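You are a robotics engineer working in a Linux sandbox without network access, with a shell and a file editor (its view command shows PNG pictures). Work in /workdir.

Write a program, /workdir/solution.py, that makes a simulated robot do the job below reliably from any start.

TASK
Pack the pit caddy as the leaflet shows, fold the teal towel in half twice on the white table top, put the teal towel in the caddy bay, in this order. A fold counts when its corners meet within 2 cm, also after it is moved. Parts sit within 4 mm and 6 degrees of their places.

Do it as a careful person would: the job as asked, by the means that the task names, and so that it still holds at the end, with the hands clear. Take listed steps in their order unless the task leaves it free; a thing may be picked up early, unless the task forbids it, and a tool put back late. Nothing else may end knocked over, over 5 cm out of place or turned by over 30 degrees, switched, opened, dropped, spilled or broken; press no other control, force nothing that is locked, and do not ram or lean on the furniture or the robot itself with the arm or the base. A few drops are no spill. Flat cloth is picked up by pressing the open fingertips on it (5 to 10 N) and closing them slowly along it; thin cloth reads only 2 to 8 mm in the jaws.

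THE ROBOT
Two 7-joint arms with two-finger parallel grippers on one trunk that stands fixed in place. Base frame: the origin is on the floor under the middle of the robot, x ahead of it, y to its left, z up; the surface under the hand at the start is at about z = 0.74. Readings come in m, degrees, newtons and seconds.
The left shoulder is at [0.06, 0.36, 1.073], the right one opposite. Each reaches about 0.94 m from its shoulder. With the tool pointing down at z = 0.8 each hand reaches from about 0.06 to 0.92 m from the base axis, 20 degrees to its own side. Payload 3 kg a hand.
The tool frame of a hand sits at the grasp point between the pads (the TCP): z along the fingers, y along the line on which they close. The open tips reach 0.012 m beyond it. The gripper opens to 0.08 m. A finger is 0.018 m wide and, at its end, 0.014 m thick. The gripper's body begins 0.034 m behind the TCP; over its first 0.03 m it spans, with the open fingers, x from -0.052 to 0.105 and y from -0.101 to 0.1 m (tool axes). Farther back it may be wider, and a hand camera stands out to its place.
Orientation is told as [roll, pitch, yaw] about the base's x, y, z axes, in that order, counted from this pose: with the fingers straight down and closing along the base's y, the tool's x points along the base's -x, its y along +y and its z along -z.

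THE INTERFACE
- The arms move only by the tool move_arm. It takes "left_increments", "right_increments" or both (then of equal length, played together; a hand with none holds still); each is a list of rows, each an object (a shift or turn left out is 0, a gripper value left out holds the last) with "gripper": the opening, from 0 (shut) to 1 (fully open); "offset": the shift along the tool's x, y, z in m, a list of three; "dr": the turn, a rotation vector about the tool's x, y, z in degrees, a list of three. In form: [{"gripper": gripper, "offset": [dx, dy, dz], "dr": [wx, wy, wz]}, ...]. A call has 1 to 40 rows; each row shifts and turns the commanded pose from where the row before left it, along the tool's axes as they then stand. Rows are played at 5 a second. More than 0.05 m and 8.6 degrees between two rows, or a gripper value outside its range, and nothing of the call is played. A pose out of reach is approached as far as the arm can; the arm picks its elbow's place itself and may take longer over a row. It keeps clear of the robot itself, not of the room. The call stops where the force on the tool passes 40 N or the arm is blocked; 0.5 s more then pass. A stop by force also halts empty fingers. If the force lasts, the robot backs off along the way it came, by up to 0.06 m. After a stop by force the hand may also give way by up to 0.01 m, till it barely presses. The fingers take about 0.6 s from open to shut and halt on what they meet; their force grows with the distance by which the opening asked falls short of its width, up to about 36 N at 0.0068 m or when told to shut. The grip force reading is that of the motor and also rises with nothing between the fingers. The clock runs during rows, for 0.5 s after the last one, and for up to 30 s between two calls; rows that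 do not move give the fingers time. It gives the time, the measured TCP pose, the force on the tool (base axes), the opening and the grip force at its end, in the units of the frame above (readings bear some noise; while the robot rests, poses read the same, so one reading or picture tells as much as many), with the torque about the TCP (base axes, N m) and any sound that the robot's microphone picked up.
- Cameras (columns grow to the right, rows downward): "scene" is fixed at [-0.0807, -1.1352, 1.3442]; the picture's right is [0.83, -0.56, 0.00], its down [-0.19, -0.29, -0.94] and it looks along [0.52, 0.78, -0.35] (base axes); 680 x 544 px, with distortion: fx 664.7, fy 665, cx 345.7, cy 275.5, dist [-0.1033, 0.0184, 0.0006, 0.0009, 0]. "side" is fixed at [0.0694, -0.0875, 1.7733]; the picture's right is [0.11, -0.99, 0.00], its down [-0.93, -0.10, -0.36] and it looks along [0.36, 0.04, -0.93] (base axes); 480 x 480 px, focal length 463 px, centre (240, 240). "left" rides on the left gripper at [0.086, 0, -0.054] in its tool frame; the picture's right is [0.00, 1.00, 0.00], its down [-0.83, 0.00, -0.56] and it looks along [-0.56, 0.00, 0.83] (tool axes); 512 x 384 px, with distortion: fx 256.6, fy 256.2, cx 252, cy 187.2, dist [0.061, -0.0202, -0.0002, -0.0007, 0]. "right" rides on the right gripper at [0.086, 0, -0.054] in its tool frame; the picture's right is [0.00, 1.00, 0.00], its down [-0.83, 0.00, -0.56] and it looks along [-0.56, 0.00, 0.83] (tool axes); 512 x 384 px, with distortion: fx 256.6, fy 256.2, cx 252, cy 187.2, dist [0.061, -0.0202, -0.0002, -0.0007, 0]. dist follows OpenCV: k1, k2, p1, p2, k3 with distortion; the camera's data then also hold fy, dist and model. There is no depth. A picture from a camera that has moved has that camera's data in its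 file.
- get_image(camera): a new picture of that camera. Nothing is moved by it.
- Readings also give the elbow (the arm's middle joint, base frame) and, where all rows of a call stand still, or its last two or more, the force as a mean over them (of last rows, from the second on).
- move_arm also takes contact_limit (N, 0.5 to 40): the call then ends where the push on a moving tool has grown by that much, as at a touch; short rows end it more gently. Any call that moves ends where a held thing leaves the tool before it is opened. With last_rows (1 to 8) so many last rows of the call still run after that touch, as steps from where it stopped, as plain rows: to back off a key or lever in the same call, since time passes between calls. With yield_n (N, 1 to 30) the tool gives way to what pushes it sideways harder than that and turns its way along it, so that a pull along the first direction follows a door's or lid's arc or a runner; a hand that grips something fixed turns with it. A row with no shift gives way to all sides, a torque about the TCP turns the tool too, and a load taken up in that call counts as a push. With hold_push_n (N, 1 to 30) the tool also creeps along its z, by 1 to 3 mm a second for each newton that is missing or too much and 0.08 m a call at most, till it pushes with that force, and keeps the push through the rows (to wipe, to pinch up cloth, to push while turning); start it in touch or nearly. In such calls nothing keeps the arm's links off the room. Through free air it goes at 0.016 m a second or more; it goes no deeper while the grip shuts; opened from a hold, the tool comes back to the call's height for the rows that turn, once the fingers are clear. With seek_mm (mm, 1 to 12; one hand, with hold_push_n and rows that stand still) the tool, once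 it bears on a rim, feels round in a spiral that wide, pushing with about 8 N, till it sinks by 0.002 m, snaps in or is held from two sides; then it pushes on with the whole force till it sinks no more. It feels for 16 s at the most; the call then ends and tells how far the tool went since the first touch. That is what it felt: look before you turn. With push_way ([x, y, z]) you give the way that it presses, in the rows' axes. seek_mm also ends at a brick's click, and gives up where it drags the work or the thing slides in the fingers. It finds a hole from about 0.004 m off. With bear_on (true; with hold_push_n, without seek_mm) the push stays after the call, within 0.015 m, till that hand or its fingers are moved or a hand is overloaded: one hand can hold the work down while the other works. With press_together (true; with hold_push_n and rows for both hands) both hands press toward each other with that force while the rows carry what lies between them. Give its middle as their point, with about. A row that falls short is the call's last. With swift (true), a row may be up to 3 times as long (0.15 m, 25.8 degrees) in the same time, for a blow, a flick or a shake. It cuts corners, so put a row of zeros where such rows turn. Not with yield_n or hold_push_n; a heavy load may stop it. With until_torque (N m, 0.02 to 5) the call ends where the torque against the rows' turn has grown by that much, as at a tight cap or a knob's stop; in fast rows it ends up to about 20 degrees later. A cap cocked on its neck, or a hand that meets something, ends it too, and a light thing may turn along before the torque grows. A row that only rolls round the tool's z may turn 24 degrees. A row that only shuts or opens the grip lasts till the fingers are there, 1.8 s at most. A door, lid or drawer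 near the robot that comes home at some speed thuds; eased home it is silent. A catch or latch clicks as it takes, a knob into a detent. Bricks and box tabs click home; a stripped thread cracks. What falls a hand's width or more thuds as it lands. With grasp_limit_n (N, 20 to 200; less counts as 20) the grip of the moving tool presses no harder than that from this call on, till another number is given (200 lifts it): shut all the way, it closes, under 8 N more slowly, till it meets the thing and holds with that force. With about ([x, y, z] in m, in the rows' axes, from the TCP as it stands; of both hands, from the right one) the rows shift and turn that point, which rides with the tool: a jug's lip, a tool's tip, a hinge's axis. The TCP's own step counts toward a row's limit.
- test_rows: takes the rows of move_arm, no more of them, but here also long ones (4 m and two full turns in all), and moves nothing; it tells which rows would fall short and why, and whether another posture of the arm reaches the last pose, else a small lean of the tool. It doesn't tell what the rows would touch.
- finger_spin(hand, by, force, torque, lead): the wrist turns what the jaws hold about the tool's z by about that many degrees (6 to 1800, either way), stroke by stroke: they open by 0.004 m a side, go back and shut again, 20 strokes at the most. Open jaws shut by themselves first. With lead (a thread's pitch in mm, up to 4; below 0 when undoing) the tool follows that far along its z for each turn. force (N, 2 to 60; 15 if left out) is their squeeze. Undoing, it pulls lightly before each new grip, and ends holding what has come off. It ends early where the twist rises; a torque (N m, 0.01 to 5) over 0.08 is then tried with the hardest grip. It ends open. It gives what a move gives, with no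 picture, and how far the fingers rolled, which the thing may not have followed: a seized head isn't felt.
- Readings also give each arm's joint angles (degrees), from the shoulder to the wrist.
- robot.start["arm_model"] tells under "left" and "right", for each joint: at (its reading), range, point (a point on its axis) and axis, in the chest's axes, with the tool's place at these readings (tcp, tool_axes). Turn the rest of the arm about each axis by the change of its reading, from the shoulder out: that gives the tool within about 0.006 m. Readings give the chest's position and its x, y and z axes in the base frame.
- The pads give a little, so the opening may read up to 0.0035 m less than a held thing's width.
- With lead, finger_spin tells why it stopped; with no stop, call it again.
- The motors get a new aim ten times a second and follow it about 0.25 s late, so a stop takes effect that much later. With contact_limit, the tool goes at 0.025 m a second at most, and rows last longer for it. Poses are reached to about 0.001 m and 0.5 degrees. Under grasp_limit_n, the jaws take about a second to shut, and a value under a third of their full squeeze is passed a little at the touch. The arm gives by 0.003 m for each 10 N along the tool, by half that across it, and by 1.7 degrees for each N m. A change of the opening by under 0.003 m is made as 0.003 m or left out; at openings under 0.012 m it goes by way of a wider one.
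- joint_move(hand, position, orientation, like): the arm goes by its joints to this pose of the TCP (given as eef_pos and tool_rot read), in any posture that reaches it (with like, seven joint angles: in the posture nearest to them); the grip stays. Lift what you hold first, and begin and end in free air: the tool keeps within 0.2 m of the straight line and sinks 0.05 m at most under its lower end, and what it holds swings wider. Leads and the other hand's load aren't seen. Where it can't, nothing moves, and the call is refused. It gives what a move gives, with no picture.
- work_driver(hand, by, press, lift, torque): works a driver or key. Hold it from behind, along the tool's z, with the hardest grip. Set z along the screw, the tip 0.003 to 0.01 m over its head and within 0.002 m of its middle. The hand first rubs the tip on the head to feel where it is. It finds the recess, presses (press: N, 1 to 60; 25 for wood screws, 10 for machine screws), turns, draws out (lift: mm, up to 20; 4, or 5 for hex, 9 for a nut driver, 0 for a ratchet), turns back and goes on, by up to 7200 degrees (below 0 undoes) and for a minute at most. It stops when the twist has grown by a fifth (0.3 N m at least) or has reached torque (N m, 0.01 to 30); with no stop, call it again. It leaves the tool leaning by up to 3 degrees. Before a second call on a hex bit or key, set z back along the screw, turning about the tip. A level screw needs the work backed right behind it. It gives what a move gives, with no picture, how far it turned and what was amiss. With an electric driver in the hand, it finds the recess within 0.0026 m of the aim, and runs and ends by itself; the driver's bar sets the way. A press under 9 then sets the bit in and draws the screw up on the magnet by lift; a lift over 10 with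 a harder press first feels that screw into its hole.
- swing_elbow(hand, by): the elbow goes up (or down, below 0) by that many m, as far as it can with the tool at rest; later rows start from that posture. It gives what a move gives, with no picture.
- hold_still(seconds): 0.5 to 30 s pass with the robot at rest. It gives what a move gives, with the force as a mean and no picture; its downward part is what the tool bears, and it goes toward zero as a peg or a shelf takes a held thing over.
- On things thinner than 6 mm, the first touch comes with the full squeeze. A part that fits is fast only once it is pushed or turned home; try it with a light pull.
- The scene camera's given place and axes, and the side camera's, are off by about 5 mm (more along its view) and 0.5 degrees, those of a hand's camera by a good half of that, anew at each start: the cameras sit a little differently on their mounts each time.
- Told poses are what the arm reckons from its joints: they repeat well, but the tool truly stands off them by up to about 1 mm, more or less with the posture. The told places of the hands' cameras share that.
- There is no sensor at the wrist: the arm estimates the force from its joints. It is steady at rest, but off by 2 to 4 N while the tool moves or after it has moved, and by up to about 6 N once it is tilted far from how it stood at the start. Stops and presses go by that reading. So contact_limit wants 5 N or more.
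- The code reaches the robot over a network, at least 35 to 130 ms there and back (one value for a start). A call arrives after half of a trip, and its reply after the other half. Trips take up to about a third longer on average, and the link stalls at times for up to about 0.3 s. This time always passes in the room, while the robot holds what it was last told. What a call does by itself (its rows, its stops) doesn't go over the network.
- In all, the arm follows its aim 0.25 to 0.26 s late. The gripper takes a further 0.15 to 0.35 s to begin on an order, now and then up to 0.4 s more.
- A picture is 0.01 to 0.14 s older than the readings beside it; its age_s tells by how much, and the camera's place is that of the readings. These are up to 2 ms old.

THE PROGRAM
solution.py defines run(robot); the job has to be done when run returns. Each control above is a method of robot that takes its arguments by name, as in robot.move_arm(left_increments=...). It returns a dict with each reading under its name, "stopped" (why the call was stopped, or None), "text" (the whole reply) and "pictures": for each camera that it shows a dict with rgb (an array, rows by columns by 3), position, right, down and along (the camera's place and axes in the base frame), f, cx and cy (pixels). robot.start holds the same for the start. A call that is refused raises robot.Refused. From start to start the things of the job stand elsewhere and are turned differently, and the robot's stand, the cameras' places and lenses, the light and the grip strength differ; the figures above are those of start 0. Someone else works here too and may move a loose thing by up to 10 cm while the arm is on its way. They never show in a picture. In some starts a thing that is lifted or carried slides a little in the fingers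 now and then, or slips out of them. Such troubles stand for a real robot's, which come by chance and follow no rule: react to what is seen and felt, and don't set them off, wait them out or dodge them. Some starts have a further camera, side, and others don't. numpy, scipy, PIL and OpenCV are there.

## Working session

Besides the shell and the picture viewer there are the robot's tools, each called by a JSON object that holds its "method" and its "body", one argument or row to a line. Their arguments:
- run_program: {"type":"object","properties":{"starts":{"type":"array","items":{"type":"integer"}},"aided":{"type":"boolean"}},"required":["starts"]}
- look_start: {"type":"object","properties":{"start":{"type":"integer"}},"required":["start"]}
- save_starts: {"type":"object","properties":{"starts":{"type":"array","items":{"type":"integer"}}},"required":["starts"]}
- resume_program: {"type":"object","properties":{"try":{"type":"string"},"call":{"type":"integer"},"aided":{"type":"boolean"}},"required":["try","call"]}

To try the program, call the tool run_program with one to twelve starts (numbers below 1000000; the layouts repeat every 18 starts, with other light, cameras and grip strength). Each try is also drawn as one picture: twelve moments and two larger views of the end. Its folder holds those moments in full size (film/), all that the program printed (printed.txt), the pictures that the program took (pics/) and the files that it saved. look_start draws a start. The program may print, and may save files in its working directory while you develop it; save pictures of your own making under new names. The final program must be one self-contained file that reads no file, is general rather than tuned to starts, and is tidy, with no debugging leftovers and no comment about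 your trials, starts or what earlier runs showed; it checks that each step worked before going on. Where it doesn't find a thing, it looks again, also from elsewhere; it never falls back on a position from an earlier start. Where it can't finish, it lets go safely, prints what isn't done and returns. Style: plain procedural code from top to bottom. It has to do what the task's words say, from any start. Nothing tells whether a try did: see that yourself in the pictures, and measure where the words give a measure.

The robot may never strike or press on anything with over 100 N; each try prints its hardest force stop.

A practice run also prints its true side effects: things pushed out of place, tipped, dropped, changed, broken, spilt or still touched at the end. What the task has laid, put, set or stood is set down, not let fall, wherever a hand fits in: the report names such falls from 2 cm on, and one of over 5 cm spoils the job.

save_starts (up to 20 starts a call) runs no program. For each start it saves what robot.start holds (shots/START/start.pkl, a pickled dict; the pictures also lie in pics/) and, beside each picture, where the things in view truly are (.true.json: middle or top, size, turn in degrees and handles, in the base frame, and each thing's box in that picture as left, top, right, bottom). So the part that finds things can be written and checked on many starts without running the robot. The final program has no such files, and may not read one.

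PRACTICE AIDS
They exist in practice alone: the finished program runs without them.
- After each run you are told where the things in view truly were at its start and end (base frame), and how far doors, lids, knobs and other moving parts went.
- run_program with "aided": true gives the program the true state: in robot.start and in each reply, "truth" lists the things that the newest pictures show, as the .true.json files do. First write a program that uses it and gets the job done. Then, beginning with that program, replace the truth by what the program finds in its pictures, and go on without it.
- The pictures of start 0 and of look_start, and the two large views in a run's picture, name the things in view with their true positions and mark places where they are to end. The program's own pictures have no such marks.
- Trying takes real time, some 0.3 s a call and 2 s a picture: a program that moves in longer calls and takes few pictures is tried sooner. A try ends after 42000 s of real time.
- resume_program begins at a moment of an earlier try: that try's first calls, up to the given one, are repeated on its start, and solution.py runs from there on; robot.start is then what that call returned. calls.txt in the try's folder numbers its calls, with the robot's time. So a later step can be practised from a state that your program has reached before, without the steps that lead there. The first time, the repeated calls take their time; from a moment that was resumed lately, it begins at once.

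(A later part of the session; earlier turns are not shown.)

{"method": "run_program", "body": {
  "starts": [1,4,7,9,11,12,13,14,15,17,18,20],
  "aided": true
}}

```text
start 1: the program ran to its end; ended at 1350 s after 839 calls; force stops 1, the hardest at 48 N; side effects: none; picture: runs/061_start1/film.png
truly, at the start (base frame, m): white dish wheel middle [0.515, -0.218, 0.752], turned -180.0 degrees; white dish wheel middle [0.469, -0.124, 0.752], turned 89.0 degrees; white dish wheel middle [0.521, -0.01, 0.752], turned -90.0 degrees; white dish wheel middle [0.652, -0.022, 0.752], turned -81.0 degrees; red oil bottle middle [0.382, -0.054, 0.784], turned -61.0 degrees; yellow oil bottle middle [0.382, -0.173, 0.784], turned -147.0 degrees; green oil bottle middle [0.448, 0.004, 0.784], turned -86.0 degrees; purple oil bottle middle [0.561, -0.125, 0.784], turned -164.0 degrees; short race pack middle [0.573, -0.072, 0.788], turned -86.0 degrees; short race pack middle [0.631, -0.129, 0.788], turned -75.0 degrees; teal towel middle [0.695, -0.261, 0.761], its own corners [[0.682, -0.237, 0.748], [0.612, -0.302, 0.741], [0.818, -0.304, 0.741], [0.729, -0.178, 0.741]], 24% lying open; white table top top [0.6, -0.25, 0.74], turned -90.0 degrees; caddy bay top [0.408, 0.18, 0.744], turned -90.0 degrees; leaflet middle [0.811, 0.11, 0.873], turned -89.0 degrees; pit caddy middle [0.46, 0.18, 0.799], turned -90.0 degrees; yellow club t-shirt middle [0.475, -0.608, 0.776], its own corners (two of the hem, then the upper outer ends) [[0.396, -0.608, 0.742], [0.467, -0.597, 0.742], [0.522, -0.7, 0.741], [0.42, -0.525, 0.741]], the middle of its top edge [0.556, -0.62, 0.745], 19% lying open
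truly, at the end (base frame, m): white dish wheel middle [0.554, 0.268, 0.756], turned -140.0 degrees; white dish wheel middle [0.554, 0.268, 0.831], turned -91.0 degrees; white dish wheel middle [0.554, 0.268, 0.781], turned 121.0 degrees; white dish wheel middle [0.553, 0.267, 0.806], turned -81.0 degrees; red oil bottle middle [0.528, 0.207, 0.788], turned -130.0 degrees; yellow oil bottle middle [0.581, 0.208, 0.788], turned 155.0 degrees; green oil bottle middle [0.527, 0.078, 0.788], turned -56.0 degrees; purple oil bottle middle [0.58, 0.078, 0.788], turned 165.0 degrees; short race pack middle [0.554, 0.164, 0.792], turned -91.0 degrees; short race pack middle [0.554, 0.122, 0.792], turned -90.0 degrees; teal towel middle [0.489, -0.193, 0.746], its own corners [[0.608, 0.007, 0.746], [0.396, -0.007, 0.741], [0.4, -0.391, 0.741], [0.615, -0.377, 0.756]], 81% lying open; white table top top [0.6, -0.25, 0.74], turned -90.0 degrees; caddy bay top [0.408, 0.18, 0.744], turned -90.0 degrees; yellow club t-shirt middle [0.475, -0.608, 0.776], its own corners (two of the hem, then the upper outer ends) [[0.396, -0.608, 0.742], [0.467, -0.597, 0.742], [0.522, -0.7, 0.741], [0.42, -0.525, 0.741]], the middle of its top edge [0.556, -0.62, 0.745], 19% lying open; pit caddy middle [0.46, 0.18, 0.799], turned -90.0 degrees
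Not done: the towel could not be folded neatly
calls 839 looks 139 filled 10

start 4: the program ran to its end; ended at 297 s after 192 calls; force stops 0; side effects: none; picture: runs/061_start4/film.png
truly, at the start (base frame, m): white dish wheel middle [0.347, -0.02, 0.752], turned -97.0 degrees; white dish wheel middle [0.487, -0.239, 0.752], turned 129.0 degrees; white dish wheel middle [0.332, -0.153, 0.752], turned -160.0 degrees; white dish wheel middle [0.64, -0.014, 0.752], turned -97.0 degrees; red oil bottle middle [0.31, -0.278, 0.784], turned -51.0 degrees; yellow oil bottle middle [0.508, -0.072, 0.784], turned -110.0 degrees; green oil bottle middle [0.584, -0.165, 0.784], turned 45.0 degrees; purple oil bottle middle [0.422, -0.038, 0.784], turned -125.0 degrees; short race pack middle [0.51, -0.151, 0.788], turned -51.0 degrees; short race pack middle [0.611, -0.101, 0.788], turned -67.0 degrees; teal towel middle [0.688, -0.259, 0.761], its own corners [[0.653, -0.229, 0.745], [0.602, -0.322, 0.741], [0.797, -0.298, 0.741], [0.754, -0.135, 0.741]], 24% lying open; white table top top [0.6, -0.25, 0.74], turned -90.0 degrees; caddy bay top [0.408, 0.18, 0.744], turned -90.0 degrees; leaflet middle [0.795, 0.109, 0.873], turned -87.0 degrees; pit caddy middle [0.46, 0.18, 0.799], turned -90.0 degrees; yellow club t-shirt middle [0.475, -0.608, 0.776], its own corners (two of the hem, then the upper outer ends) [[0.396, -0.607, 0.742], [0.468, -0.597, 0.742], [0.522, -0.7, 0.741], [0.42, -0.525, 0.741]], the middle of its top edge [0.556, -0.62, 0.745], 19% lying open
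truly, at the end (base frame, m): white dish wheel middle [0.553, 0.268, 0.756], turned -57.0 degrees; white dish wheel middle [0.487, -0.239, 0.752], turned 129.0 degrees; white dish wheel middle [0.552, 0.268, 0.781], turned 150.0 degrees; white dish wheel middle [0.64, -0.014, 0.752], turned -97.0 degrees; red oil bottle middle [0.31, -0.278, 0.784], turned -51.0 degrees; yellow oil bottle middle [0.508, -0.072, 0.784], turned -110.0 degrees; green oil bottle middle [0.584, -0.165, 0.784], turned 45.0 degrees; purple oil bottle middle [0.422, -0.038, 0.784], turned -125.0 degrees; short race pack middle [0.51, -0.151, 0.788], turned -51.0 degrees; short race pack middle [0.611, -0.101, 0.788], turned -67.0 degrees; teal towel middle [0.688, -0.259, 0.761], its own corners [[0.653, -0.229, 0.745], [0.602, -0.322, 0.741], [0.797, -0.298, 0.741], [0.754, -0.135, 0.741]], 24% lying open; white table top top [0.6, -0.25, 0.74], turned -90.0 degrees; caddy bay top [0.407, 0.18, 0.744], turned -90.0 degrees; yellow club t-shirt middle [0.475, -0.608, 0.776], its own corners (two of the hem, then the upper outer ends) [[0.396, -0.607, 0.742], [0.468, -0.597, 0.742], [0.522, -0.7, 0.741], [0.42, -0.525, 0.741]], the middle of its top edge [0.556, -0.62, 0.745], 19% lying open; pit caddy middle [0.459, 0.18, 0.799], turned -90.0 degrees
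Not done: a dark wheel could not be packed
calls 192 looks 44 filled 2

start 7: the program ran to its end; ended at 1135 s after 734 calls; force stops 0; side effects: none; picture: runs/061_start7/film.png
truly, at the start (base frame, m): white dish wheel middle [0.388, -0.04, 0.752], turned -7.0 degrees; white dish wheel middle [0.509, 0.066, 0.752], turned -89.0 degrees; white dish wheel middle [0.515, 0.143, 0.752], turned -90.0 degrees; white dish wheel middle [0.645, 0.116, 0.752], turned -108.0 degrees; red oil bottle middle [0.329, 0.058, 0.784], turned -132.0 degrees; yellow oil bottle middle [0.411, 0.067, 0.784], turned -82.0 degrees; green oil bottle middle [0.318, -0.052, 0.784], turned 125.0 degrees; purple oil bottle middle [0.359, 0.16, 0.784], turned 107.0 degrees; short race pack middle [0.537, -0.004, 0.788], turned -1.0 degrees; short race pack middle [0.632, 0.033, 0.788], turned -63.0 degrees; teal towel middle [0.69, -0.136, 0.759], its own corners [[0.665, -0.106, 0.741], [0.63, -0.191, 0.741], [0.811, -0.177, 0.741], [0.748, -0.001, 0.741]], 27% lying open; white table top top [0.6, -0.1, 0.74], turned -90.0 degrees; caddy bay top [0.408, 0.33, 0.744], turned -90.0 degrees; pit caddy middle [0.46, 0.33, 0.799], turned -90.0 degrees; leaflet middle [0.799, 0.327, 0.873], turned -89.0 degrees; yellow club t-shirt middle [0.475, -0.458, 0.776], its own corners (two of the hem, then the upper outer ends) [[0.396, -0.458, 0.742], [0.467, -0.447, 0.742], [0.522, -0.55, 0.741], [0.42, -0.375, 0.741]], the middle of its top edge [0.556, -0.47, 0.745], 19% lying open
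truly, at the end (base frame, m): white dish wheel middle [0.551, 0.427, 0.781], turned -16.0 degrees; white dish wheel middle [0.55, 0.427, 0.831], turned -121.0 degrees; white dish wheel middle [0.551, 0.427, 0.806], turned 125.0 degrees; white dish wheel middle [0.551, 0.427, 0.756], turned 17.0 degrees; red oil bottle middle [0.329, 0.058, 0.784], turned -132.0 degrees; yellow oil bottle middle [0.411, 0.067, 0.784], turned -82.0 degrees; green oil bottle middle [0.318, -0.052, 0.784], turned 125.0 degrees; purple oil bottle middle [0.359, 0.16, 0.784], turned 107.0 degrees; short race pack middle [0.583, 0.127, 0.763], turned -14.0 degrees; short race pack middle [0.553, 0.323, 0.792], turned -88.0 degrees; teal towel middle [0.69, -0.136, 0.759], its own corners [[0.665, -0.106, 0.741], [0.63, -0.191, 0.741], [0.811, -0.177, 0.741], [0.748, -0.001, 0.741]], 27% lying open; white table top top [0.6, -0.1, 0.74], turned -90.0 degrees; caddy bay top [0.407, 0.335, 0.744], turned -88.0 degrees; yellow club t-shirt middle [0.475, -0.458, 0.776], its own corners (two of the hem, then the upper outer ends) [[0.396, -0.458, 0.742], [0.467, -0.447, 0.742], [0.522, -0.55, 0.741], [0.42, -0.375, 0.741]], the middle of its top edge [0.556, -0.47, 0.745], 19% lying open; pit caddy middle [0.459, 0.337, 0.799], turned -88.0 degrees; folded yellow club t-shirt middle [0.455, -0.735, 0.771], turned -89.0 degrees
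Not done: a blue pack could not be packed
calls 734 looks 194 filled 5

start 9: the program ran to its end; ended at 1425 s after 845 calls; force stops 1, the hardest at 47 N; side effects: none; picture: runs/061_start9/film.png
truly, at the start (base frame, m): white dish wheel middle [0.271, 0.147, 0.752], turned -86.0 degrees; white dish wheel middle [0.394, 0.13, 0.752], turned -109.0 degrees; white dish wheel middle [0.595, 0.062, 0.752], turned -1.0 degrees; white dish wheel middle [0.485, 0.068, 0.752], turned -14.0 degrees; red oil bottle middle [0.324, 0.05, 0.784], turned 107.0 degrees; yellow oil bottle middle [0.343, -0.082, 0.784], turned -135.0 degrees; green oil bottle middle [0.599, 0.227, 0.784], turned -31.0 degrees; purple oil bottle middle [0.398, 0.052, 0.784], turned -70.0 degrees; short race pack middle [0.519, -0.044, 0.788], turned -52.0 degrees; short race pack middle [0.424, -0.026, 0.788], turned -128.0 degrees; teal towel middle [0.687, -0.143, 0.761], its own corners [[0.659, -0.113, 0.741], [0.605, -0.196, 0.743], [0.79, -0.18, 0.741], [0.752, -0.027, 0.754]], 25% lying open; white table top top [0.55, -0.1, 0.74], turned -90.0 degrees; caddy bay top [0.358, 0.33, 0.744], turned -90.0 degrees; leaflet middle [0.736, 0.327, 0.873], turned -90.0 degrees; pit caddy middle [0.41, 0.33, 0.799], turned -90.0 degrees
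truly, at the end (base frame, m): white dish wheel middle [0.504, 0.416, 0.831], turned -95.0 degrees; white dish wheel middle [0.504, 0.416, 0.806], turned 111.0 degrees; white dish wheel middle [0.504, 0.416, 0.781], turned 159.0 degrees; white dish wheel middle [0.504, 0.416, 0.756], turned -144.0 degrees; red oil bottle middle [0.478, 0.356, 0.788], turned 165.0 degrees; yellow oil bottle middle [0.53, 0.356, 0.788], turned 165.0 degrees; green oil bottle middle [0.478, 0.227, 0.788], turned -1.0 degrees; purple oil bottle middle [0.53, 0.226, 0.788], turned -101.0 degrees; short race pack middle [0.504, 0.271, 0.792], turned -90.0 degrees; short race pack middle [0.503, 0.313, 0.792], turned -90.0 degrees; teal towel middle [0.438, -0.038, 0.745], its own corners [[0.524, 0.175, 0.749], [0.291, 0.127, 0.741], [0.389, -0.247, 0.741], [0.599, -0.202, 0.741]], 83% lying open; white table top top [0.55, -0.1, 0.74], turned -90.0 degrees; caddy bay top [0.358, 0.329, 0.744], turned -90.0 degrees; yellow club t-shirt middle [0.425, -0.458, 0.776], its own corners (two of the hem, then the upper outer ends) [[0.346, -0.458, 0.742], [0.417, -0.447, 0.742], [0.472, -0.55, 0.741], [0.37, -0.375, 0.741]], the middle of its top edge [0.506, -0.47, 0.745], 19% lying open; pit caddy middle [0.41, 0.329, 0.799], turned -90.0 degrees; folded yellow club t-shirt middle [0.405, -0.735, 0.771], turned -89.0 degrees
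Not done: the towel could not be folded neatly
calls 845 looks 138 filled 10

start 11: the program ran to its end; ended at 1173 s after 743 calls; force stops 1, the hardest at 54 N; side effects: none; picture: runs/061_start11/film.png
truly, at the start (base frame, m): white dish wheel middle [0.384, 0.012, 0.752], turned 94.0 degrees; white dish wheel middle [0.437, 0.091, 0.752], turned -93.0 degrees; white dish wheel middle [0.514, 0.101, 0.752], turned -94.0 degrees; white dish wheel middle [0.604, 0.095, 0.752], turned -81.0 degrees; red oil bottle middle [0.31, 0.01, 0.784], turned -149.0 degrees; yellow oil bottle middle [0.504, -0.112, 0.784], turned 153.0 degrees; green oil bottle middle [0.474, 0.025, 0.784], turned -156.0 degrees; purple oil bottle middle [0.457, -0.034, 0.784], turned 149.0 degrees; short race pack middle [0.428, -0.099, 0.788], turned 48.0 degrees; short race pack middle [0.661, 0.0, 0.788], turned 100.0 degrees; teal towel middle [0.662, -0.182, 0.76], its own corners [[0.639, -0.18, 0.743], [0.604, -0.267, 0.741], [0.761, -0.153, 0.741], [0.641, -0.077, 0.741]], 23% lying open; white table top top [0.6, -0.15, 0.74], turned -90.0 degrees; caddy bay top [0.408, 0.28, 0.744], turned -90.0 degrees; pit caddy middle [0.46, 0.28, 0.799], turned -90.0 degrees; leaflet middle [0.794, 0.246, 0.873], turned -89.0 degrees
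truly, at the end (base frame, m): white dish wheel middle [0.552, 0.368, 0.831], turned -54.0 degrees; white dish wheel middle [0.552, 0.368, 0.806], turned 125.0 degrees; white dish wheel middle [0.553, 0.368, 0.781], turned 174.0 degrees; white dish wheel middle [0.553, 0.368, 0.756], turned 85.0 degrees; red oil bottle middle [0.527, 0.308, 0.788], turned 143.0 degrees; yellow oil bottle middle [0.58, 0.309, 0.788], turned 92.0 degrees; green oil bottle middle [0.529, 0.178, 0.788], turned -125.0 degrees; purple oil bottle middle [0.581, 0.179, 0.788], turned 119.0 degrees; short race pack middle [0.554, 0.222, 0.792], turned 91.0 degrees; short race pack middle [0.554, 0.265, 0.792], turned 91.0 degrees; teal towel middle [0.406, 0.278, 0.748], its own corners [[0.463, 0.179, 0.756], [0.463, 0.179, 0.754], [0.457, 0.183, 0.751], [0.462, 0.185, 0.751]], 26% lying open; white table top top [0.6, -0.15, 0.74], turned -90.0 degrees; caddy bay top [0.408, 0.278, 0.744], turned -89.0 degrees; yellow club t-shirt middle [0.475, -0.508, 0.776], its own corners (two of the hem, then the upper outer ends) [[0.396, -0.507, 0.742], [0.468, -0.497, 0.742], [0.522, -0.6, 0.741], [0.42, -0.425, 0.741]], the middle of its top edge [0.556, -0.52, 0.745], 19% lying open; pit caddy middle [0.46, 0.279, 0.799], turned -89.0 degrees; folded yellow club t-shirt middle [0.455, -0.785, 0.771], turned -89.0 degrees
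calls 743 looks 136 filled 10

start 12: the program ran to its end; ended at 940 s after 667 calls; force stops 0; side effects: none; picture: runs/061_start12/film.png
truly, at the start (base frame, m): white dish wheel middle [0.276, 0.047, 0.752], turned 35.0 degrees; white dish wheel middle [0.362, -0.075, 0.752], turned 121.0 degrees; white dish wheel middle [0.446, 0.041, 0.752], turned -4.0 degrees; white dish wheel middle [0.55, 0.048, 0.752], turned -94.0 degrees; red oil bottle middle [0.302, -0.156, 0.784], turned 13.0 degrees; yellow oil bottle middle [0.452, -0.126, 0.784], turned 164.0 degrees; green oil bottle middle [0.625, 0.068, 0.784], turned -124.0 degrees; purple oil bottle middle [0.571, -0.077, 0.784], turned 77.0 degrees; short race pack middle [0.372, 0.017, 0.788], turned -133.0 degrees; short race pack middle [0.546, -0.022, 0.788], turned -104.0 degrees; teal towel middle [0.707, -0.195, 0.759], its own corners [[0.666, -0.142, 0.741], [0.6, -0.239, 0.741], [0.827, -0.268, 0.741], [0.763, -0.109, 0.741]], 26% lying open; white table top top [0.55, -0.2, 0.74], turned -90.0 degrees; caddy bay top [0.358, 0.23, 0.744], turned -90.0 degrees; pit caddy middle [0.41, 0.23, 0.799], turned -90.0 degrees; leaflet middle [0.767, 0.206, 0.873], turned -90.0 degrees; yellow club t-shirt middle [0.425, -0.558, 0.776], its own corners (two of the hem, then the upper outer ends) [[0.346, -0.558, 0.742], [0.417, -0.547, 0.742], [0.472, -0.65, 0.741], [0.37, -0.475, 0.741]], the middle of its top edge [0.506, -0.57, 0.745], 19% lying open
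truly, at the end (base frame, m): white dish wheel middle [0.5, 0.327, 0.756], turned 69.0 degrees; white dish wheel middle [0.499, 0.327, 0.831], turned -149.0 degrees; white dish wheel middle [0.5, 0.327, 0.781], turned -29.0 degrees; white dish wheel middle [0.5, 0.327, 0.806], turned -151.0 degrees; red oil bottle middle [0.476, 0.266, 0.788], turned -45.0 degrees; yellow oil bottle middle [0.528, 0.269, 0.788], turned -69.0 degrees; green oil bottle middle [0.481, 0.136, 0.788], turned -92.0 degrees; purple oil bottle middle [0.533, 0.139, 0.788], turned 49.0 degrees; short race pack middle [0.504, 0.223, 0.792], turned -88.0 degrees; short race pack middle [0.505, 0.181, 0.792], turned -88.0 degrees; teal towel middle [0.35, 0.235, 0.748], its own corners [[0.297, 0.138, 0.747], [0.293, 0.137, 0.745], [0.296, 0.142, 0.748], [0.311, 0.152, 0.748]], 26% lying open; white table top top [0.55, -0.2, 0.74], turned -90.0 degrees; caddy bay top [0.358, 0.234, 0.744], turned -88.0 degrees; yellow club t-shirt middle [0.425, -0.558, 0.776], its own corners (two of the hem, then the upper outer ends) [[0.346, -0.558, 0.742], [0.417, -0.547, 0.742], [0.472, -0.65, 0.741], [0.37, -0.475, 0.741]], the middle of its top edge [0.506, -0.57, 0.745], 19% lying open; pit caddy middle [0.409, 0.236, 0.799], turned -88.0 degrees; folded yellow club t-shirt middle [0.405, -0.835, 0.771], turned -89.0 degrees
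calls 667 looks 140 filled 10

start 13: the program ran to its end; ended at 1318 s after 814 calls; force stops 0; side effects: none; picture: runs/061_start13/film.png
truly, at the start (base frame, m): white dish wheel middle [0.347, 0.102, 0.752], turned 83.0 degrees; white dish wheel middle [0.499, -0.07, 0.752], turned -137.0 degrees; white dish wheel middle [0.452, 0.082, 0.752], turned -88.0 degrees; white dish wheel middle [0.701, 0.001, 0.752], turned -88.0 degrees; red oil bottle middle [0.273, 0.106, 0.784], turned -170.0 degrees; yellow oil bottle middle [0.319, -0.052, 0.784], turned -67.0 degrees; green oil bottle middle [0.444, 0.013, 0.784], turned 94.0 degrees; purple oil bottle middle [0.574, -0.142, 0.784], turned 41.0 degrees; short race pack middle [0.381, 0.034, 0.788], turned 73.0 degrees; short race pack middle [0.581, 0.016, 0.788], turned -76.0 degrees; teal towel middle [0.726, -0.171, 0.758], its own corners [[0.7, -0.144, 0.741], [0.669, -0.226, 0.741], [0.841, -0.203, 0.741], [0.796, -0.043, 0.741]], 25% lying open; white table top top [0.6, -0.15, 0.74], turned -90.0 degrees; caddy bay top [0.408, 0.28, 0.744], turned -90.0 degrees; pit caddy middle [0.46, 0.28, 0.799], turned -90.0 degrees; leaflet middle [0.786, 0.27, 0.873], turned -94.0 degrees
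truly, at the end (base frame, m): white dish wheel middle [0.549, 0.369, 0.781], turned -54.0 degrees; white dish wheel middle [0.55, 0.37, 0.756], turned -87.0 degrees; white dish wheel middle [0.55, 0.369, 0.806], turned 27.0 degrees; white dish wheel middle [0.549, 0.37, 0.831], turned -53.0 degrees; red oil bottle middle [0.524, 0.31, 0.788], turned 121.0 degrees; yellow oil bottle middle [0.576, 0.31, 0.788], turned -127.0 degrees; green oil bottle middle [0.526, 0.179, 0.788], turned 126.0 degrees; purple oil bottle middle [0.577, 0.18, 0.788], turned 12.0 degrees; short race pack middle [0.55, 0.266, 0.792], turned 91.0 degrees; short race pack middle [0.551, 0.224, 0.792], turned -90.0 degrees; teal towel middle [0.405, 0.279, 0.748], its own corners [[0.468, 0.184, 0.745], [0.469, 0.187, 0.745], [0.464, 0.182, 0.754], [0.465, 0.183, 0.748]], 27% lying open; white table top top [0.6, -0.15, 0.74], turned -90.0 degrees; caddy bay top [0.405, 0.28, 0.744], turned -89.0 degrees; yellow club t-shirt middle [0.476, -0.51, 0.775], its own corners (two of the hem, then the upper outer ends) [[0.396, -0.507, 0.742], [0.467, -0.497, 0.742], [0.522, -0.6, 0.741], [0.42, -0.425, 0.741]], the middle of its top edge [0.556, -0.52, 0.745], 19% lying open; pit caddy middle [0.457, 0.281, 0.799], turned -89.0 degrees; folded yellow club t-shirt middle [0.455, -0.785, 0.771], turned -89.0 degrees
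calls 814 looks 150 filled 10

start 14: the program ran to its end; ended at 1613 s after 949 calls; force stops 0; side effects: none; picture: runs/061_start14/film.png
truly, at the start (base frame, m): white dish wheel middle [0.386, 0.231, 0.752], turned -120.0 degrees; white dish wheel middle [0.473, 0.234, 0.752], turned -90.0 degrees; white dish wheel middle [0.563, 0.197, 0.752], turned 106.0 degrees; white dish wheel middle [0.671, 0.218, 0.752], turned -56.0 degrees; red oil bottle middle [0.379, 0.073, 0.784], turned 82.0 degrees; yellow oil bottle middle [0.438, 0.138, 0.784], turned -163.0 degrees; green oil bottle middle [0.46, 0.082, 0.784], turned 118.0 degrees; purple oil bottle middle [0.727, 0.096, 0.784], turned -166.0 degrees; short race pack middle [0.615, 0.082, 0.788], turned -80.0 degrees; short race pack middle [0.52, 0.119, 0.788], turned -37.0 degrees; teal towel middle [0.726, -0.033, 0.76], its own corners [[0.712, -0.007, 0.741], [0.659, -0.081, 0.741], [0.84, -0.086, 0.741], [0.816, 0.084, 0.742]], 26% lying open; white table top top [0.65, 0.0, 0.74], turned -90.0 degrees; caddy bay top [0.458, 0.43, 0.744], turned -90.0 degrees; pit caddy middle [0.51, 0.43, 0.799], turned -90.0 degrees; leaflet middle [0.849, 0.384, 0.873], turned -90.0 degrees
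truly, at the end (base frame, m): white dish wheel middle [0.601, 0.523, 0.831], turned -108.0 degrees; white dish wheel middle [0.601, 0.524, 0.806], turned 72.0 degrees; white dish wheel middle [0.602, 0.524, 0.756], turned -40.0 degrees; white dish wheel middle [0.601, 0.524, 0.781], turned 86.0 degrees; red oil bottle middle [0.576, 0.462, 0.788], turned 143.0 degrees; yellow oil bottle middle [0.628, 0.464, 0.788], turned 137.0 degrees; green oil bottle middle [0.578, 0.333, 0.788], turned 150.0 degrees; purple oil bottle middle [0.63, 0.334, 0.788], turned 165.0 degrees; short race pack middle [0.603, 0.377, 0.792], turned -89.0 degrees; short race pack middle [0.603, 0.42, 0.792], turned -90.0 degrees; teal towel middle [0.557, 0.018, 0.743], its own corners [[0.498, 0.217, 0.743], [0.5, 0.211, 0.741], [0.504, -0.185, 0.741], [0.499, -0.171, 0.76]], 49% lying open; white table top top [0.65, 0.0, 0.74], turned -90.0 degrees; caddy bay top [0.457, 0.433, 0.744], turned -89.0 degrees; folded yellow club t-shirt middle [0.505, -0.635, 0.771], turned -89.0 degrees; pit caddy middle [0.509, 0.434, 0.799], turned -89.0 degrees; yellow club t-shirt middle [0.525, -0.358, 0.776], its own corners (two of the hem, then the upper outer ends) [[0.446, -0.358, 0.742], [0.517, -0.347, 0.742], [0.572, -0.45, 0.741], [0.47, -0.275, 0.741]], the middle of its top edge [0.606, -0.37, 0.745], 19% lying open
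Not done: the towel could not be folded neatly
calls 949 looks 162 filled 10

start 15: the program ran to its end; ended at 1585 s after 944 calls; force stops 2, the hardest at 62 N; side effects: none; picture: runs/061_start15/film.png
truly, at the start (base frame, m): white dish wheel middle [0.349, 0.021, 0.752], turned -68.0 degrees; white dish wheel middle [0.391, 0.105, 0.752], turned -88.0 degrees; white dish wheel middle [0.47, 0.091, 0.752], turned -99.0 degrees; white dish wheel middle [0.645, -0.02, 0.752], turned -128.0 degrees; red oil bottle middle [0.37, -0.055, 0.784], turned 104.0 degrees; yellow oil bottle middle [0.457, 0.021, 0.784], turned -141.0 degrees; green oil bottle middle [0.541, 0.007, 0.784], turned 154.0 degrees; purple oil bottle middle [0.434, -0.086, 0.784], turned 13.0 degrees; short race pack middle [0.393, -0.154, 0.788], turned 75.0 degrees; short race pack middle [0.547, -0.099, 0.788], turned -170.0 degrees; teal towel middle [0.71, -0.162, 0.762], its own corners [[0.676, -0.138, 0.741], [0.622, -0.22, 0.745], [0.807, -0.205, 0.741], [0.765, -0.031, 0.744]], 26% lying open; white table top top [0.6, -0.15, 0.74], turned -90.0 degrees; caddy bay top [0.408, 0.28, 0.744], turned -90.0 degrees; leaflet middle [0.732, 0.332, 0.873], turned -93.0 degrees; yellow club t-shirt middle [0.475, -0.508, 0.776], its own corners (two of the hem, then the upper outer ends) [[0.396, -0.507, 0.742], [0.468, -0.497, 0.742], [0.522, -0.6, 0.741], [0.42, -0.425, 0.741]], the middle of its top edge [0.556, -0.52, 0.745], 19% lying open; pit caddy middle [0.46, 0.28, 0.799], turned -90.0 degrees
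truly, at the end (base frame, m): white dish wheel middle [0.554, 0.37, 0.756], turned 12.0 degrees; white dish wheel middle [0.555, 0.37, 0.781], turned 34.0 degrees; white dish wheel middle [0.554, 0.371, 0.831], turned 63.0 degrees; white dish wheel middle [0.555, 0.37, 0.806], turned -77.0 degrees; red oil bottle middle [0.528, 0.31, 0.788], turned 34.0 degrees; yellow oil bottle middle [0.58, 0.31, 0.788], turned 156.0 degrees; green oil bottle middle [0.529, 0.18, 0.788], turned 178.0 degrees; purple oil bottle middle [0.58, 0.18, 0.788], turned -17.0 degrees; short race pack middle [0.555, 0.266, 0.792], turned 90.0 degrees; short race pack middle [0.554, 0.224, 0.792], turned -90.0 degrees; teal towel middle [0.51, -0.17, 0.744], its own corners [[0.683, -0.277, 0.747], [0.677, -0.282, 0.745], [0.434, 0.004, 0.741], [0.441, 0.007, 0.742]], 50% lying open; white table top top [0.6, -0.15, 0.74], turned -90.0 degrees; caddy bay top [0.409, 0.282, 0.744], turned -90.0 degrees; yellow club t-shirt middle [0.475, -0.508, 0.776], its own corners (two of the hem, then the upper outer ends) [[0.396, -0.507, 0.742], [0.468, -0.497, 0.742], [0.522, -0.6, 0.741], [0.42, -0.425, 0.741]], the middle of its top edge [0.556, -0.52, 0.745], 19% lying open; pit caddy middle [0.461, 0.282, 0.799], turned -90.0 degrees; leaflet middle [0.732, 0.332, 0.873], turned -93.0 degrees
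Not done: the towel could not be folded neatly
calls 944 looks 161 filled 10

start 17: the program ran to its end; ended at 1442 s after 859 calls; force stops 0; side effects: none; picture: runs/061_start17/film.png
truly, at the start (base frame, m): white dish wheel middle [0.338, -0.103, 0.752], turned -98.0 degrees; white dish wheel middle [0.427, -0.046, 0.752], turned 83.0 degrees; white dish wheel middle [0.517, -0.024, 0.752], turned 167.0 degrees; white dish wheel middle [0.602, -0.008, 0.752], turned -89.0 degrees; red oil bottle middle [0.373, -0.173, 0.784], turned -54.0 degrees; yellow oil bottle middle [0.469, -0.199, 0.784], turned 148.0 degrees; green oil bottle middle [0.428, -0.145, 0.784], turned 176.0 degrees; purple oil bottle middle [0.528, -0.1, 0.784], turned 113.0 degrees; short race pack middle [0.603, -0.141, 0.788], turned -122.0 degrees; short race pack middle [0.656, -0.075, 0.788], turned -114.0 degrees; teal towel middle [0.743, -0.28, 0.761], its own corners [[0.718, -0.234, 0.741], [0.663, -0.322, 0.742], [0.861, -0.315, 0.741], [0.842, -0.168, 0.741]], 26% lying open; white table top top [0.6, -0.25, 0.74], turned -90.0 degrees; caddy bay top [0.408, 0.18, 0.744], turned -90.0 degrees; pit caddy middle [0.46, 0.18, 0.799], turned -90.0 degrees; leaflet middle [0.793, 0.177, 0.873], turned -91.0 degrees; yellow club t-shirt middle [0.475, -0.608, 0.776], its own corners (two of the hem, then the upper outer ends) [[0.396, -0.607, 0.742], [0.468, -0.597, 0.742], [0.522, -0.7, 0.741], [0.42, -0.525, 0.741]], the middle of its top edge [0.556, -0.62, 0.745], 19% lying open
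truly, at the end (base frame, m): white dish wheel middle [0.552, 0.269, 0.756], turned -12.0 degrees; white dish wheel middle [0.551, 0.269, 0.831], turned -86.0 degrees; white dish wheel middle [0.552, 0.269, 0.806], turned 18.0 degrees; white dish wheel middle [0.552, 0.269, 0.781], turned 94.0 degrees; red oil bottle middle [0.526, 0.209, 0.788], turned -124.0 degrees; yellow oil bottle middle [0.578, 0.21, 0.788], turned 88.0 degrees; green oil bottle middle [0.527, 0.078, 0.788], turned -154.0 degrees; purple oil bottle middle [0.579, 0.079, 0.788], turned 84.0 degrees; short race pack middle [0.553, 0.123, 0.792], turned -90.0 degrees; short race pack middle [0.552, 0.165, 0.792], turned -90.0 degrees; teal towel middle [0.402, 0.179, 0.747], its own corners [[0.336, 0.083, 0.747], [0.337, 0.086, 0.749], [0.335, 0.091, 0.745], [0.338, 0.084, 0.745]], 26% lying open; white table top top [0.6, -0.25, 0.74], turned -90.0 degrees; caddy bay top [0.407, 0.18, 0.744], turned -90.0 degrees; yellow club t-shirt middle [0.475, -0.608, 0.776], its own corners (two of the hem, then the upper outer ends) [[0.396, -0.607, 0.742], [0.468, -0.597, 0.742], [0.522, -0.7, 0.741], [0.42, -0.525, 0.741]], the middle of its top edge [0.556, -0.62, 0.745], 19% lying open; pit caddy middle [0.459, 0.18, 0.799], turned -90.0 degrees
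calls 859 looks 166 filled 10

start 18: the program ran to its end; ended at 1547 s after 947 calls; force stops 2, the hardest at 41 N; side effects: none; picture: runs/061_start18/film.png
truly, at the start (base frame, m): white dish wheel middle [0.401, -0.104, 0.752], turned -163.0 degrees; white dish wheel middle [0.381, -0.009, 0.752], turned -73.0 degrees; white dish wheel middle [0.522, -0.069, 0.752], turned 60.0 degrees; white dish wheel middle [0.614, -0.023, 0.752], turned -75.0 degrees; red oil bottle middle [0.305, -0.12, 0.784], turned 99.0 degrees; yellow oil bottle middle [0.663, 0.083, 0.784], turned 179.0 degrees; green oil bottle middle [0.4, -0.232, 0.784], turned -148.0 degrees; purple oil bottle middle [0.53, -0.155, 0.784], turned -168.0 degrees; short race pack middle [0.52, -0.224, 0.788], turned -136.0 degrees; short race pack middle [0.629, -0.112, 0.788], turned -123.0 degrees; teal towel middle [0.697, -0.257, 0.759], its own corners [[0.663, -0.213, 0.744], [0.61, -0.301, 0.741], [0.785, -0.3, 0.741], [0.756, -0.135, 0.741]], 24% lying open; white table top top [0.6, -0.25, 0.74], turned -90.0 degrees; caddy bay top [0.408, 0.18, 0.744], turned -90.0 degrees; pit caddy middle [0.46, 0.18, 0.799], turned -90.0 degrees; leaflet middle [0.795, 0.13, 0.873], turned -88.0 degrees; yellow club t-shirt middle [0.475, -0.608, 0.776], its own corners (two of the hem, then the upper outer ends) [[0.396, -0.607, 0.742], [0.468, -0.597, 0.742], [0.522, -0.7, 0.741], [0.42, -0.525, 0.741]], the middle of its top edge [0.556, -0.62, 0.745], 19% lying open
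truly, at the end (base frame, m): white dish wheel middle [0.552, 0.271, 0.806], turned 151.0 degrees; white dish wheel middle [0.553, 0.272, 0.756], turned -88.0 degrees; white dish wheel middle [0.552, 0.272, 0.781], turned -167.0 degrees; white dish wheel middle [0.553, 0.271, 0.831], turned -24.0 degrees; red oil bottle middle [0.526, 0.211, 0.788], turned 39.0 degrees; yellow oil bottle middle [0.578, 0.212, 0.788], turned 119.0 degrees; green oil bottle middle [0.527, 0.081, 0.788], turned -118.0 degrees; purple oil bottle middle [0.579, 0.081, 0.788], turned 49.0 degrees; short race pack middle [0.553, 0.126, 0.792], turned -90.0 degrees; short race pack middle [0.553, 0.167, 0.792], turned -90.0 degrees; teal towel middle [0.401, 0.183, 0.748], its own corners [[0.335, 0.09, 0.753], [0.341, 0.095, 0.764], [0.334, 0.095, 0.746], [0.336, 0.088, 0.746]], 25% lying open; white table top top [0.6, -0.25, 0.74], turned -90.0 degrees; caddy bay top [0.407, 0.183, 0.744], turned -90.0 degrees; yellow club t-shirt middle [0.475, -0.608, 0.776], its own corners (two of the hem, then the upper outer ends) [[0.396, -0.607, 0.742], [0.468, -0.597, 0.742], [0.522, -0.7, 0.741], [0.42, -0.525, 0.741]], the middle of its top edge [0.556, -0.62, 0.745], 19% lying open; pit caddy middle [0.459, 0.183, 0.799], turned -90.0 degrees
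calls 947 looks 159 filled 10

start 20: the program ran to its end; ended at 1365 s after 855 calls; force stops 4, the hardest at 79 N; side effects: none; picture: runs/061_start20/film.png
truly, at the start (base frame, m): white dish wheel middle [0.253, -0.037, 0.752], turned -6.0 degrees; white dish wheel middle [0.348, 0.006, 0.752], turned -29.0 degrees; white dish wheel middle [0.458, 0.005, 0.752], turned -83.0 degrees; white dish wheel middle [0.624, -0.045, 0.752], turned -88.0 degrees; red oil bottle middle [0.318, -0.191, 0.784], turned 82.0 degrees; yellow oil bottle middle [0.515, -0.079, 0.784], turned -96.0 degrees; green oil bottle middle [0.353, -0.1, 0.784], turned -170.0 degrees; purple oil bottle middle [0.503, -0.134, 0.784], turned -153.0 degrees; short race pack middle [0.44, -0.071, 0.788], turned -86.0 degrees; short race pack middle [0.593, -0.112, 0.788], turned -96.0 degrees; teal towel middle [0.676, -0.183, 0.762], its own corners [[0.64, -0.148, 0.741], [0.561, -0.23, 0.743], [0.774, -0.243, 0.741], [0.74, -0.05, 0.741]], 28% lying open; white table top top [0.55, -0.2, 0.74], turned -90.0 degrees; caddy bay top [0.358, 0.23, 0.744], turned -90.0 degrees; leaflet middle [0.717, 0.21, 0.873], turned -89.0 degrees; yellow club t-shirt middle [0.425, -0.558, 0.776], its own corners (two of the hem, then the upper outer ends) [[0.346, -0.557, 0.742], [0.418, -0.547, 0.742], [0.472, -0.65, 0.741], [0.37, -0.475, 0.741]], the middle of its top edge [0.506, -0.57, 0.745], 19% lying open; pit caddy middle [0.41, 0.23, 0.799], turned -90.0 degrees
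truly, at the end (base frame, m): white dish wheel middle [0.503, 0.318, 0.781], turned 84.0 degrees; white dish wheel middle [0.504, 0.318, 0.806], turned -154.0 degrees; white dish wheel middle [0.503, 0.318, 0.756], turned 126.0 degrees; white dish wheel middle [0.502, 0.318, 0.831], turned 129.0 degrees; red oil bottle middle [0.477, 0.258, 0.788], turned 23.0 degrees; yellow oil bottle middle [0.529, 0.259, 0.788], turned 155.0 degrees; green oil bottle middle [0.477, 0.128, 0.788], turned -140.0 degrees; purple oil bottle middle [0.529, 0.128, 0.788], turned 178.0 degrees; short race pack middle [0.503, 0.172, 0.792], turned -90.0 degrees; short race pack middle [0.503, 0.214, 0.792], turned -90.0 degrees; teal towel middle [0.375, -0.268, 0.753], its own corners [[0.406, -0.434, 0.741], [0.379, -0.399, 0.741], [0.409, -0.282, 0.767], [0.472, -0.2, 0.741]], 36% lying open; white table top top [0.55, -0.2, 0.74], turned -90.0 degrees; caddy bay top [0.357, 0.23, 0.744], turned -90.0 degrees; yellow club t-shirt middle [0.425, -0.558, 0.776], its own corners (two of the hem, then the upper outer ends) [[0.346, -0.557, 0.742], [0.418, -0.547, 0.742], [0.472, -0.65, 0.741], [0.37, -0.475, 0.741]], the middle of its top edge [0.506, -0.57, 0.745], 19% lying open; pit caddy middle [0.409, 0.23, 0.799], turned -90.0 degrees; leaflet middle [0.717, 0.21, 0.873], turned -89.0 degrees
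Not done: the towel could not be folded neatly
calls 855 looks 148 filled 10
```

```bash
cd /workdir && python3 w/picks.py 061_start{1,9,14,15,20} | sed 's/  */ /g; s/sides //' | cut -c1-100
```

```text
== 061_start1
 383 r:c3@2(6) w4.2 lay 0. -1. => [15 26 9 24]
 416 r:c1@5(13) w2.9 lay -0.2588 0.9659 => [18 31 11 24]
 449 l:c1@9(12) w4.0 r:c3@5(6) w2.3 taut0.357 lay 0.6691 0.7431 => [ 7 36 22 36]
 477 l:c1@4(7) w2.3 r:c2@5(18) w2.7 taut0.375 lay -1. -0. => [21 39 21 39]
 506 FOLD taut0.374 lay -0.766 -0.6428 => [ 0 40 1 39]
 549 l:c0@5(5) w2.5 r:c3@5(5) w2.5 taut0.359 lay 0.9781 0.2079 => [22 39 25 39]
 578 FOLD taut0.370 lay -1. -0. => [20 39 20 39]
 605 FOLD taut0.376 lay -0.766 -0.6428 => [ 0 40 1 39]
 656 l:c0@11(12) w6.5 lay -0.7071 -0.7071 => [1 6 4 8]
 685 l:c0@2(3) w3.0 r:c1@14(15) w3.2 taut0.274 lay 0.809 0.5878 => [ 3 29 27 12]
 723 l:c2@6(21) w2.5 r:c3@3(10) w1.7 taut0.238 lay -0.6691 -0.7431 => [26 33 24 38]
 756 l:c1@5(21) w2.3 r:c2@1(24) w2.9 taut0.330 lay -0.809 -0.5878 => [25 31 23 39]
 786 l:c0@5(21) w2.3 r:c3@4(19) w2.3 taut0.362 lay 0.9781 0.2079 => [23 38 24 38]
== 061_start9
 365 r:c3@2(11) w3.7 lay -0.2588 0.9659 => [12 27 16 30]
 398 l:c3@2(13) w2.4 r:c1@5(8) w2.4 taut0.407 lay -0.9781 -0.2079 => [22 32 14 27]
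 432 l:c2@5(12) w1.9 r:c0@5(16) w2.4 taut0.420 lay 0.9135 0.4067 => [23 27 26 37]
 461 l:c3@5(19) w2.9 r:c1@5(19) w2.4 taut0.384 lay -0.9781 -0.2079 => [20 32 23 38]
 490 l:c2@5(20) w2.0 r:c0@5(16) w1.9 taut0.182 lay 0.6691 0.7431 => [18 25 25 28]
 531 l:c3@3(23) w2.4 r:c0@4(17) w3.1 taut0.318 lay 0.6691 0.7431 => [23 36 22 38]
 561 l:c2@5(17) w2.6 r:c1@5(18) w2.4 taut0.353 lay -0.9781 -0.2079 => [22 39 22 39]
 590 FOLD taut0.378 lay -0.766 -0.6428 => [ 1 39 2 39]
 642 l:c3@3(4) w6.5 r:c2@8(12) w4.8 taut0.103 lay -0.6691 -0.7431 => [ 4 16 5 22]
 672 l:c1@5(5) w2.2 r:c3@2(7) w4.9 taut0.194 lay -0.6691 -0.7431 => [21 5 6 25]
 701 l:c0@3(18) w3.2 r:c2@2(5) w3.2 taut0.362 lay 0.6691 0.7431 => [27 33 17 36]
 736 l:c0@5(24) w2.2 r:c1@3(18) w2.7 taut0.231 lay -0.9781 0.2079 => [25 34 28 33]
 764 l:c1@4(22) w1.9 r:c2@5(23) w2.6 taut0.305 lay -1. -0. => [21 36 22 37]
 793 FOLD taut0.309 lay 1. 0. => [21 38 21 36]
== 061_start14
 465 r:c1@5(5) w2.9 lay -0.5 0.866 => [12 9 20 2]
 499 l:c3@5(7) w5.2 r:c2@3(6) w4.1 taut0.198 lay 1. 0. => [11 28 20 26]
 527 l:c0@4(9) w3.1 r:c3@4(12) w2.7 taut0.349 lay 0.9781 0.2079 => [ 4 32 16 34]
 555 l:c1@2(4) w2.4 r:c2@3(14) w2.5 taut0.429 lay -1. -0. => [21 34 26 33]
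 584 l:c3@6(11) w2.2 r:c2@3(23) w3.8 taut0.223 lay 1. 0. => [25 37 24 30]
 612 l:c0@4(21) w2.5 r:c3@2(23) w2.2 taut0.312 lay 1. 0. => [24 37 18 35]
 641 FOLD taut0.374 lay 0.9848 -0.1736 => [ 4 37 2 39]
 669 FOLD lay 0.1565 0.9877 => [4 5 3 1]
 718 l:c1@17(19) w6.4 r:c1@1(4) w2.2 taut0.176 lay -1. -0. => [ 0 14 9 6]
 754 l:c1@4(4) w7.3 r:c2@4(10) w3.4 taut0.271 lay 1. 0. => [ 5 25 16 20]
 782 l:c1@5(9) w5.6 r:c2@4(19) w4.8 taut0.325 lay 0.9781 0.2079 => [ 2 30 18 28]
 812 l:c0@4(4) w2.4 r:c3@5(14) w2.4 taut0.321 lay -1. -0. => [ 8 37 23 27]
 841 l:c1@4(10) w4.2 r:c2@4(20) w3.5 taut0.362 lay 0.9781 0.2079 => [12 34 23 35]
 869 l:c0@5(8) w2.2 r:c3@5(19) w2.5 taut0.325 lay -1. -0. => [24 38 23 34]
 897 FOLD taut0.331 lay 1. 0. => [22 37 21 38]
== 061_start15
 475 r:c3@5(12) w1.5 lay -0. 1. => [ 6 35 4 34]
 510 l:c2@5(6) w2.2 r:c0@1(5) w2.2 taut0.353 lay 1. 0. => [25 39 7 38]
 539 l:c0@5(23) w2.2 r:c1@5(22) w3.7 taut0.199 lay -1. -0. => [25 30 24 33]
 569 l:c0@3(23) w3.5 r:c3@4(19) w2.2 taut0.363 lay 0.809 0.5878 => [25 39 22 37]
 599 FOLD taut0.367 lay 0.5 0.866 => [ 1 39 1 39]
 628 FOLD lay 0.001 1. => [2 2 2 2]
 661 l:c2@17(18) w2.0 r:c3@3(4) w2.2 taut0.153 lay 0.809 0.5878 => [23 29 11 20]
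 688 l:c2@3(13) w3.5 r:c0@4(18) w3.1 taut0.203 lay -1. -0. => [26 31 12 18]
 715 l:c1@5(15) w2.4 lay 0.866 0.5 => [23 34 15 20]
 742 l:c3@1(16) w2.2 r:c2@5(8) w2.6 taut0.157 lay -0.809 -0.5878 => [27 34 19 33]
 771 l:c0@5(24) w2.0 r:c1@5(24) w2.9 taut0.205 lay 0.9781 0.2079 => [26 30 26 32]
 800 l:c3@5(25) w2.6 r:c2@5(25) w2.4 taut0.229 lay -1. -0. => [27 36 26 32]
 830 l:c2@6(21) w2.2 r:c1@5(23) w2.2 taut0.312 lay -1. -0. => [22 30 20 35]
 861 l:c3@3(18) w2.2 r:c0@5(17) w2.6 taut0.294 lay 0.9781 0.2079 => [19 36 23 28]
 890 l:c2@3(21) w4.4 r:c1@5(14) w2.2 taut0.325 lay -0.809 -0.5878 => [24 33 24 37]
== 061_start20
 400 l:c0@2(9) w6.7 r:c2@4(13) w3.5 taut0.295 lay -0.6691 -0.7431 => [11 35 24 31]
 429 l:c0@3(11) w2.3 r:c3@5(18) w2.0 taut0.317 lay 0.6691 0.7431 => [27 39 25 33]
 458 FOLD taut0.364 lay 0.5 0.866 => [ 2 39 2 39]
 510 l:c1@5(5) w2.3 r:c3@4(5) w4.1 taut0.362 lay -0.9781 -0.2079 => [22 38 4 34]
 539 l:c0@5(17) w2.9 r:c3@2(5) w2.3 taut0.408 lay 0.9135 0.4067 => [20 29 9 32]
 573 l:c1@5(15) w2.3 r:c2@3(8) w2.6 taut0.345 lay -0.809 -0.5878 => [22 38 25 36]
 602 FOLD taut0.364 lay -0.5 -0.866 => [ 1 39 4 37]
 656 l:c1@5(5) w2.3 r:c3@1(4) w4.9 taut0.358 lay 0.809 0.5878 => [22 38 5 35]
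 686 l:c1@5(17) w2.3 r:c3@7(8) w11.6 taut0.407 lay -0.9781 -0.2079 => [19 38 10 36]
 715 l:c0@5(15) w2.9 r:c2@5(8) w2.0 taut0.307 lay 0.9135 0.4067 => [22 39 26 36]
 742 FOLD taut0.374 lay 0.5 0.866 => [ 1 39 3 38]
 791 r:c3@12(12) w4.1 lay -0.2588 0.9659 => [ 6 19 9 15]
```

```bash
cd /workdir && tail -32 runs/061_start4/log.txt | cut -c1-200; grep -c BLOCK runs/061_*/log.txt | tr '\n' ' '; grep -h "SWING mind" runs/061_*/log.txt | wc -l
```

```text
 164  250.0    likeness [view164l] <purple bottle [423.7 -41.9 740. ] z[0. 0.] y-0 s0.58> 0.4157
 164  250.0    likeness [view164l] <green bottle [ 638.5 -241.3  754. ] z[-29.7  49. ] y121 s0.87> 0
 164  250.0   nothing_moved -> False 
 164  250.0  pick_up -> None 
 164  250.0 fill_seat -> None cpu1.4
 164  250.0 > fill_seat  seat(dark wheel 0.054)
 168  257.5   refit_caddy [view168l] [0.4585 0.1784 0.1111] -> [[0.4584 0.1783 0.1614], 1] 
 168  257.5  survey  -> None 1 [<dark wheel [639.7 -15.2 740. ] z[0. 0.] y-0 s1.00>, <dark wheel [ 486.6 -240.7  740. ] z[0. 0.] y-0 s0.99>, <blue pack [ 509.8 -152.3  740. ] z[0. 0.] y129 s0.97>, <bl
 169  259.2  plan_transfer -> None 
 170  259.2   in_reach -> True 
 171  259.2   in_reach -> True 
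 171  259.2  plan_transfer -> [[   0.4866   -0.2407    0.761     0.       38.     -160.0323], <dark wheel [552.2 266.6 794. ] z[0. 0.] y160>, 0.154] 
 171  259.2  > pick_up  left <dark wheel [ 486.6 -240.7  740. ] z[0. 0.] y-0 s0.99> [   0.4866   -0.2407    0.761     0.       38.     -160.0323] 0.154
 175  266.2   likeness [view175l] <dark wheel [ 485.8 -238.5  740. ] z[0. 0.] y-0 s0.99> 1
 175  266.2    likeness [view175l] <green bottle [ 648.1 -234.2  754. ] z[-38.1  42.8] y132 s0.75> 0
 175  266.2   nothing_moved -> False 
 175  266.2  pick_up -> None 
 175  266.2 fill_seat -> None cpu1.1
 175  266.2 > fill_seat  seat(dark wheel 0.054)
 179  273.0   refit_caddy [view179l] [0.4584 0.1783 0.1614] -> [[0.4581 0.1785 0.1154], 1] 
 182  278.4  survey  -> None 2 [<dark wheel [639.6 -15.2 740. ] z[0. 0.] y-0 s1.00>, <dark wheel [ 486.4 -240.8  740. ] z[0. 0.] y-0 s0.99>, <blue pack [ 509.6 -152.3  740. ] z[0. 0.] y129 s0.97>, <bl
 183  281.1  plan_transfer -> None 
 184  281.1   in_reach -> True 
 185  281.1   in_reach -> True 
 185  281.1  plan_transfer -> [[   0.4864   -0.2408    0.761     0.       38.     -170.0379], <dark wheel [551.9 266.7 794. ] z[0. 0.] y170>, 0.154] 
 185  281.1  > pick_up  left <dark wheel [ 486.4 -240.8  740. ] z[0. 0.] y-0 s0.99> [   0.4864   -0.2408    0.761     0.       38.     -170.0379] 0.154
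 189  289.0   likeness [view189l] <dark wheel [ 486.  -238.4  740. ] z[0. 0.] y-0 s0.99> 1
 189  289.0    likeness [view189l] <green bottle [ 611.4 -251.   754. ] z[-6. 57.] y96 s0.67> 0
 189  289.0   nothing_moved -> False 
 189  289.0  pick_up -> None 
 189  289.0 fill_seat -> None cpu1.4
 192  296.9 END [True, True, False, False, False, False, False, False, False, False]
runs/061_start1/log.txt:0 runs/061_start11/log.txt:1 runs/061_start12/log.txt:1 runs/061_start13/log.txt:0 runs/061_start14/log.txt:0 runs/061_start15/log.txt:0 runs/061_start17/log.txt:0 runs/061_start18/log.txt:0 runs/061_start20/log.txt:0 runs/061_start4/log.txt:0 runs/061_start7/log.txt:0 runs/061_start9/log.txt:0 85
```

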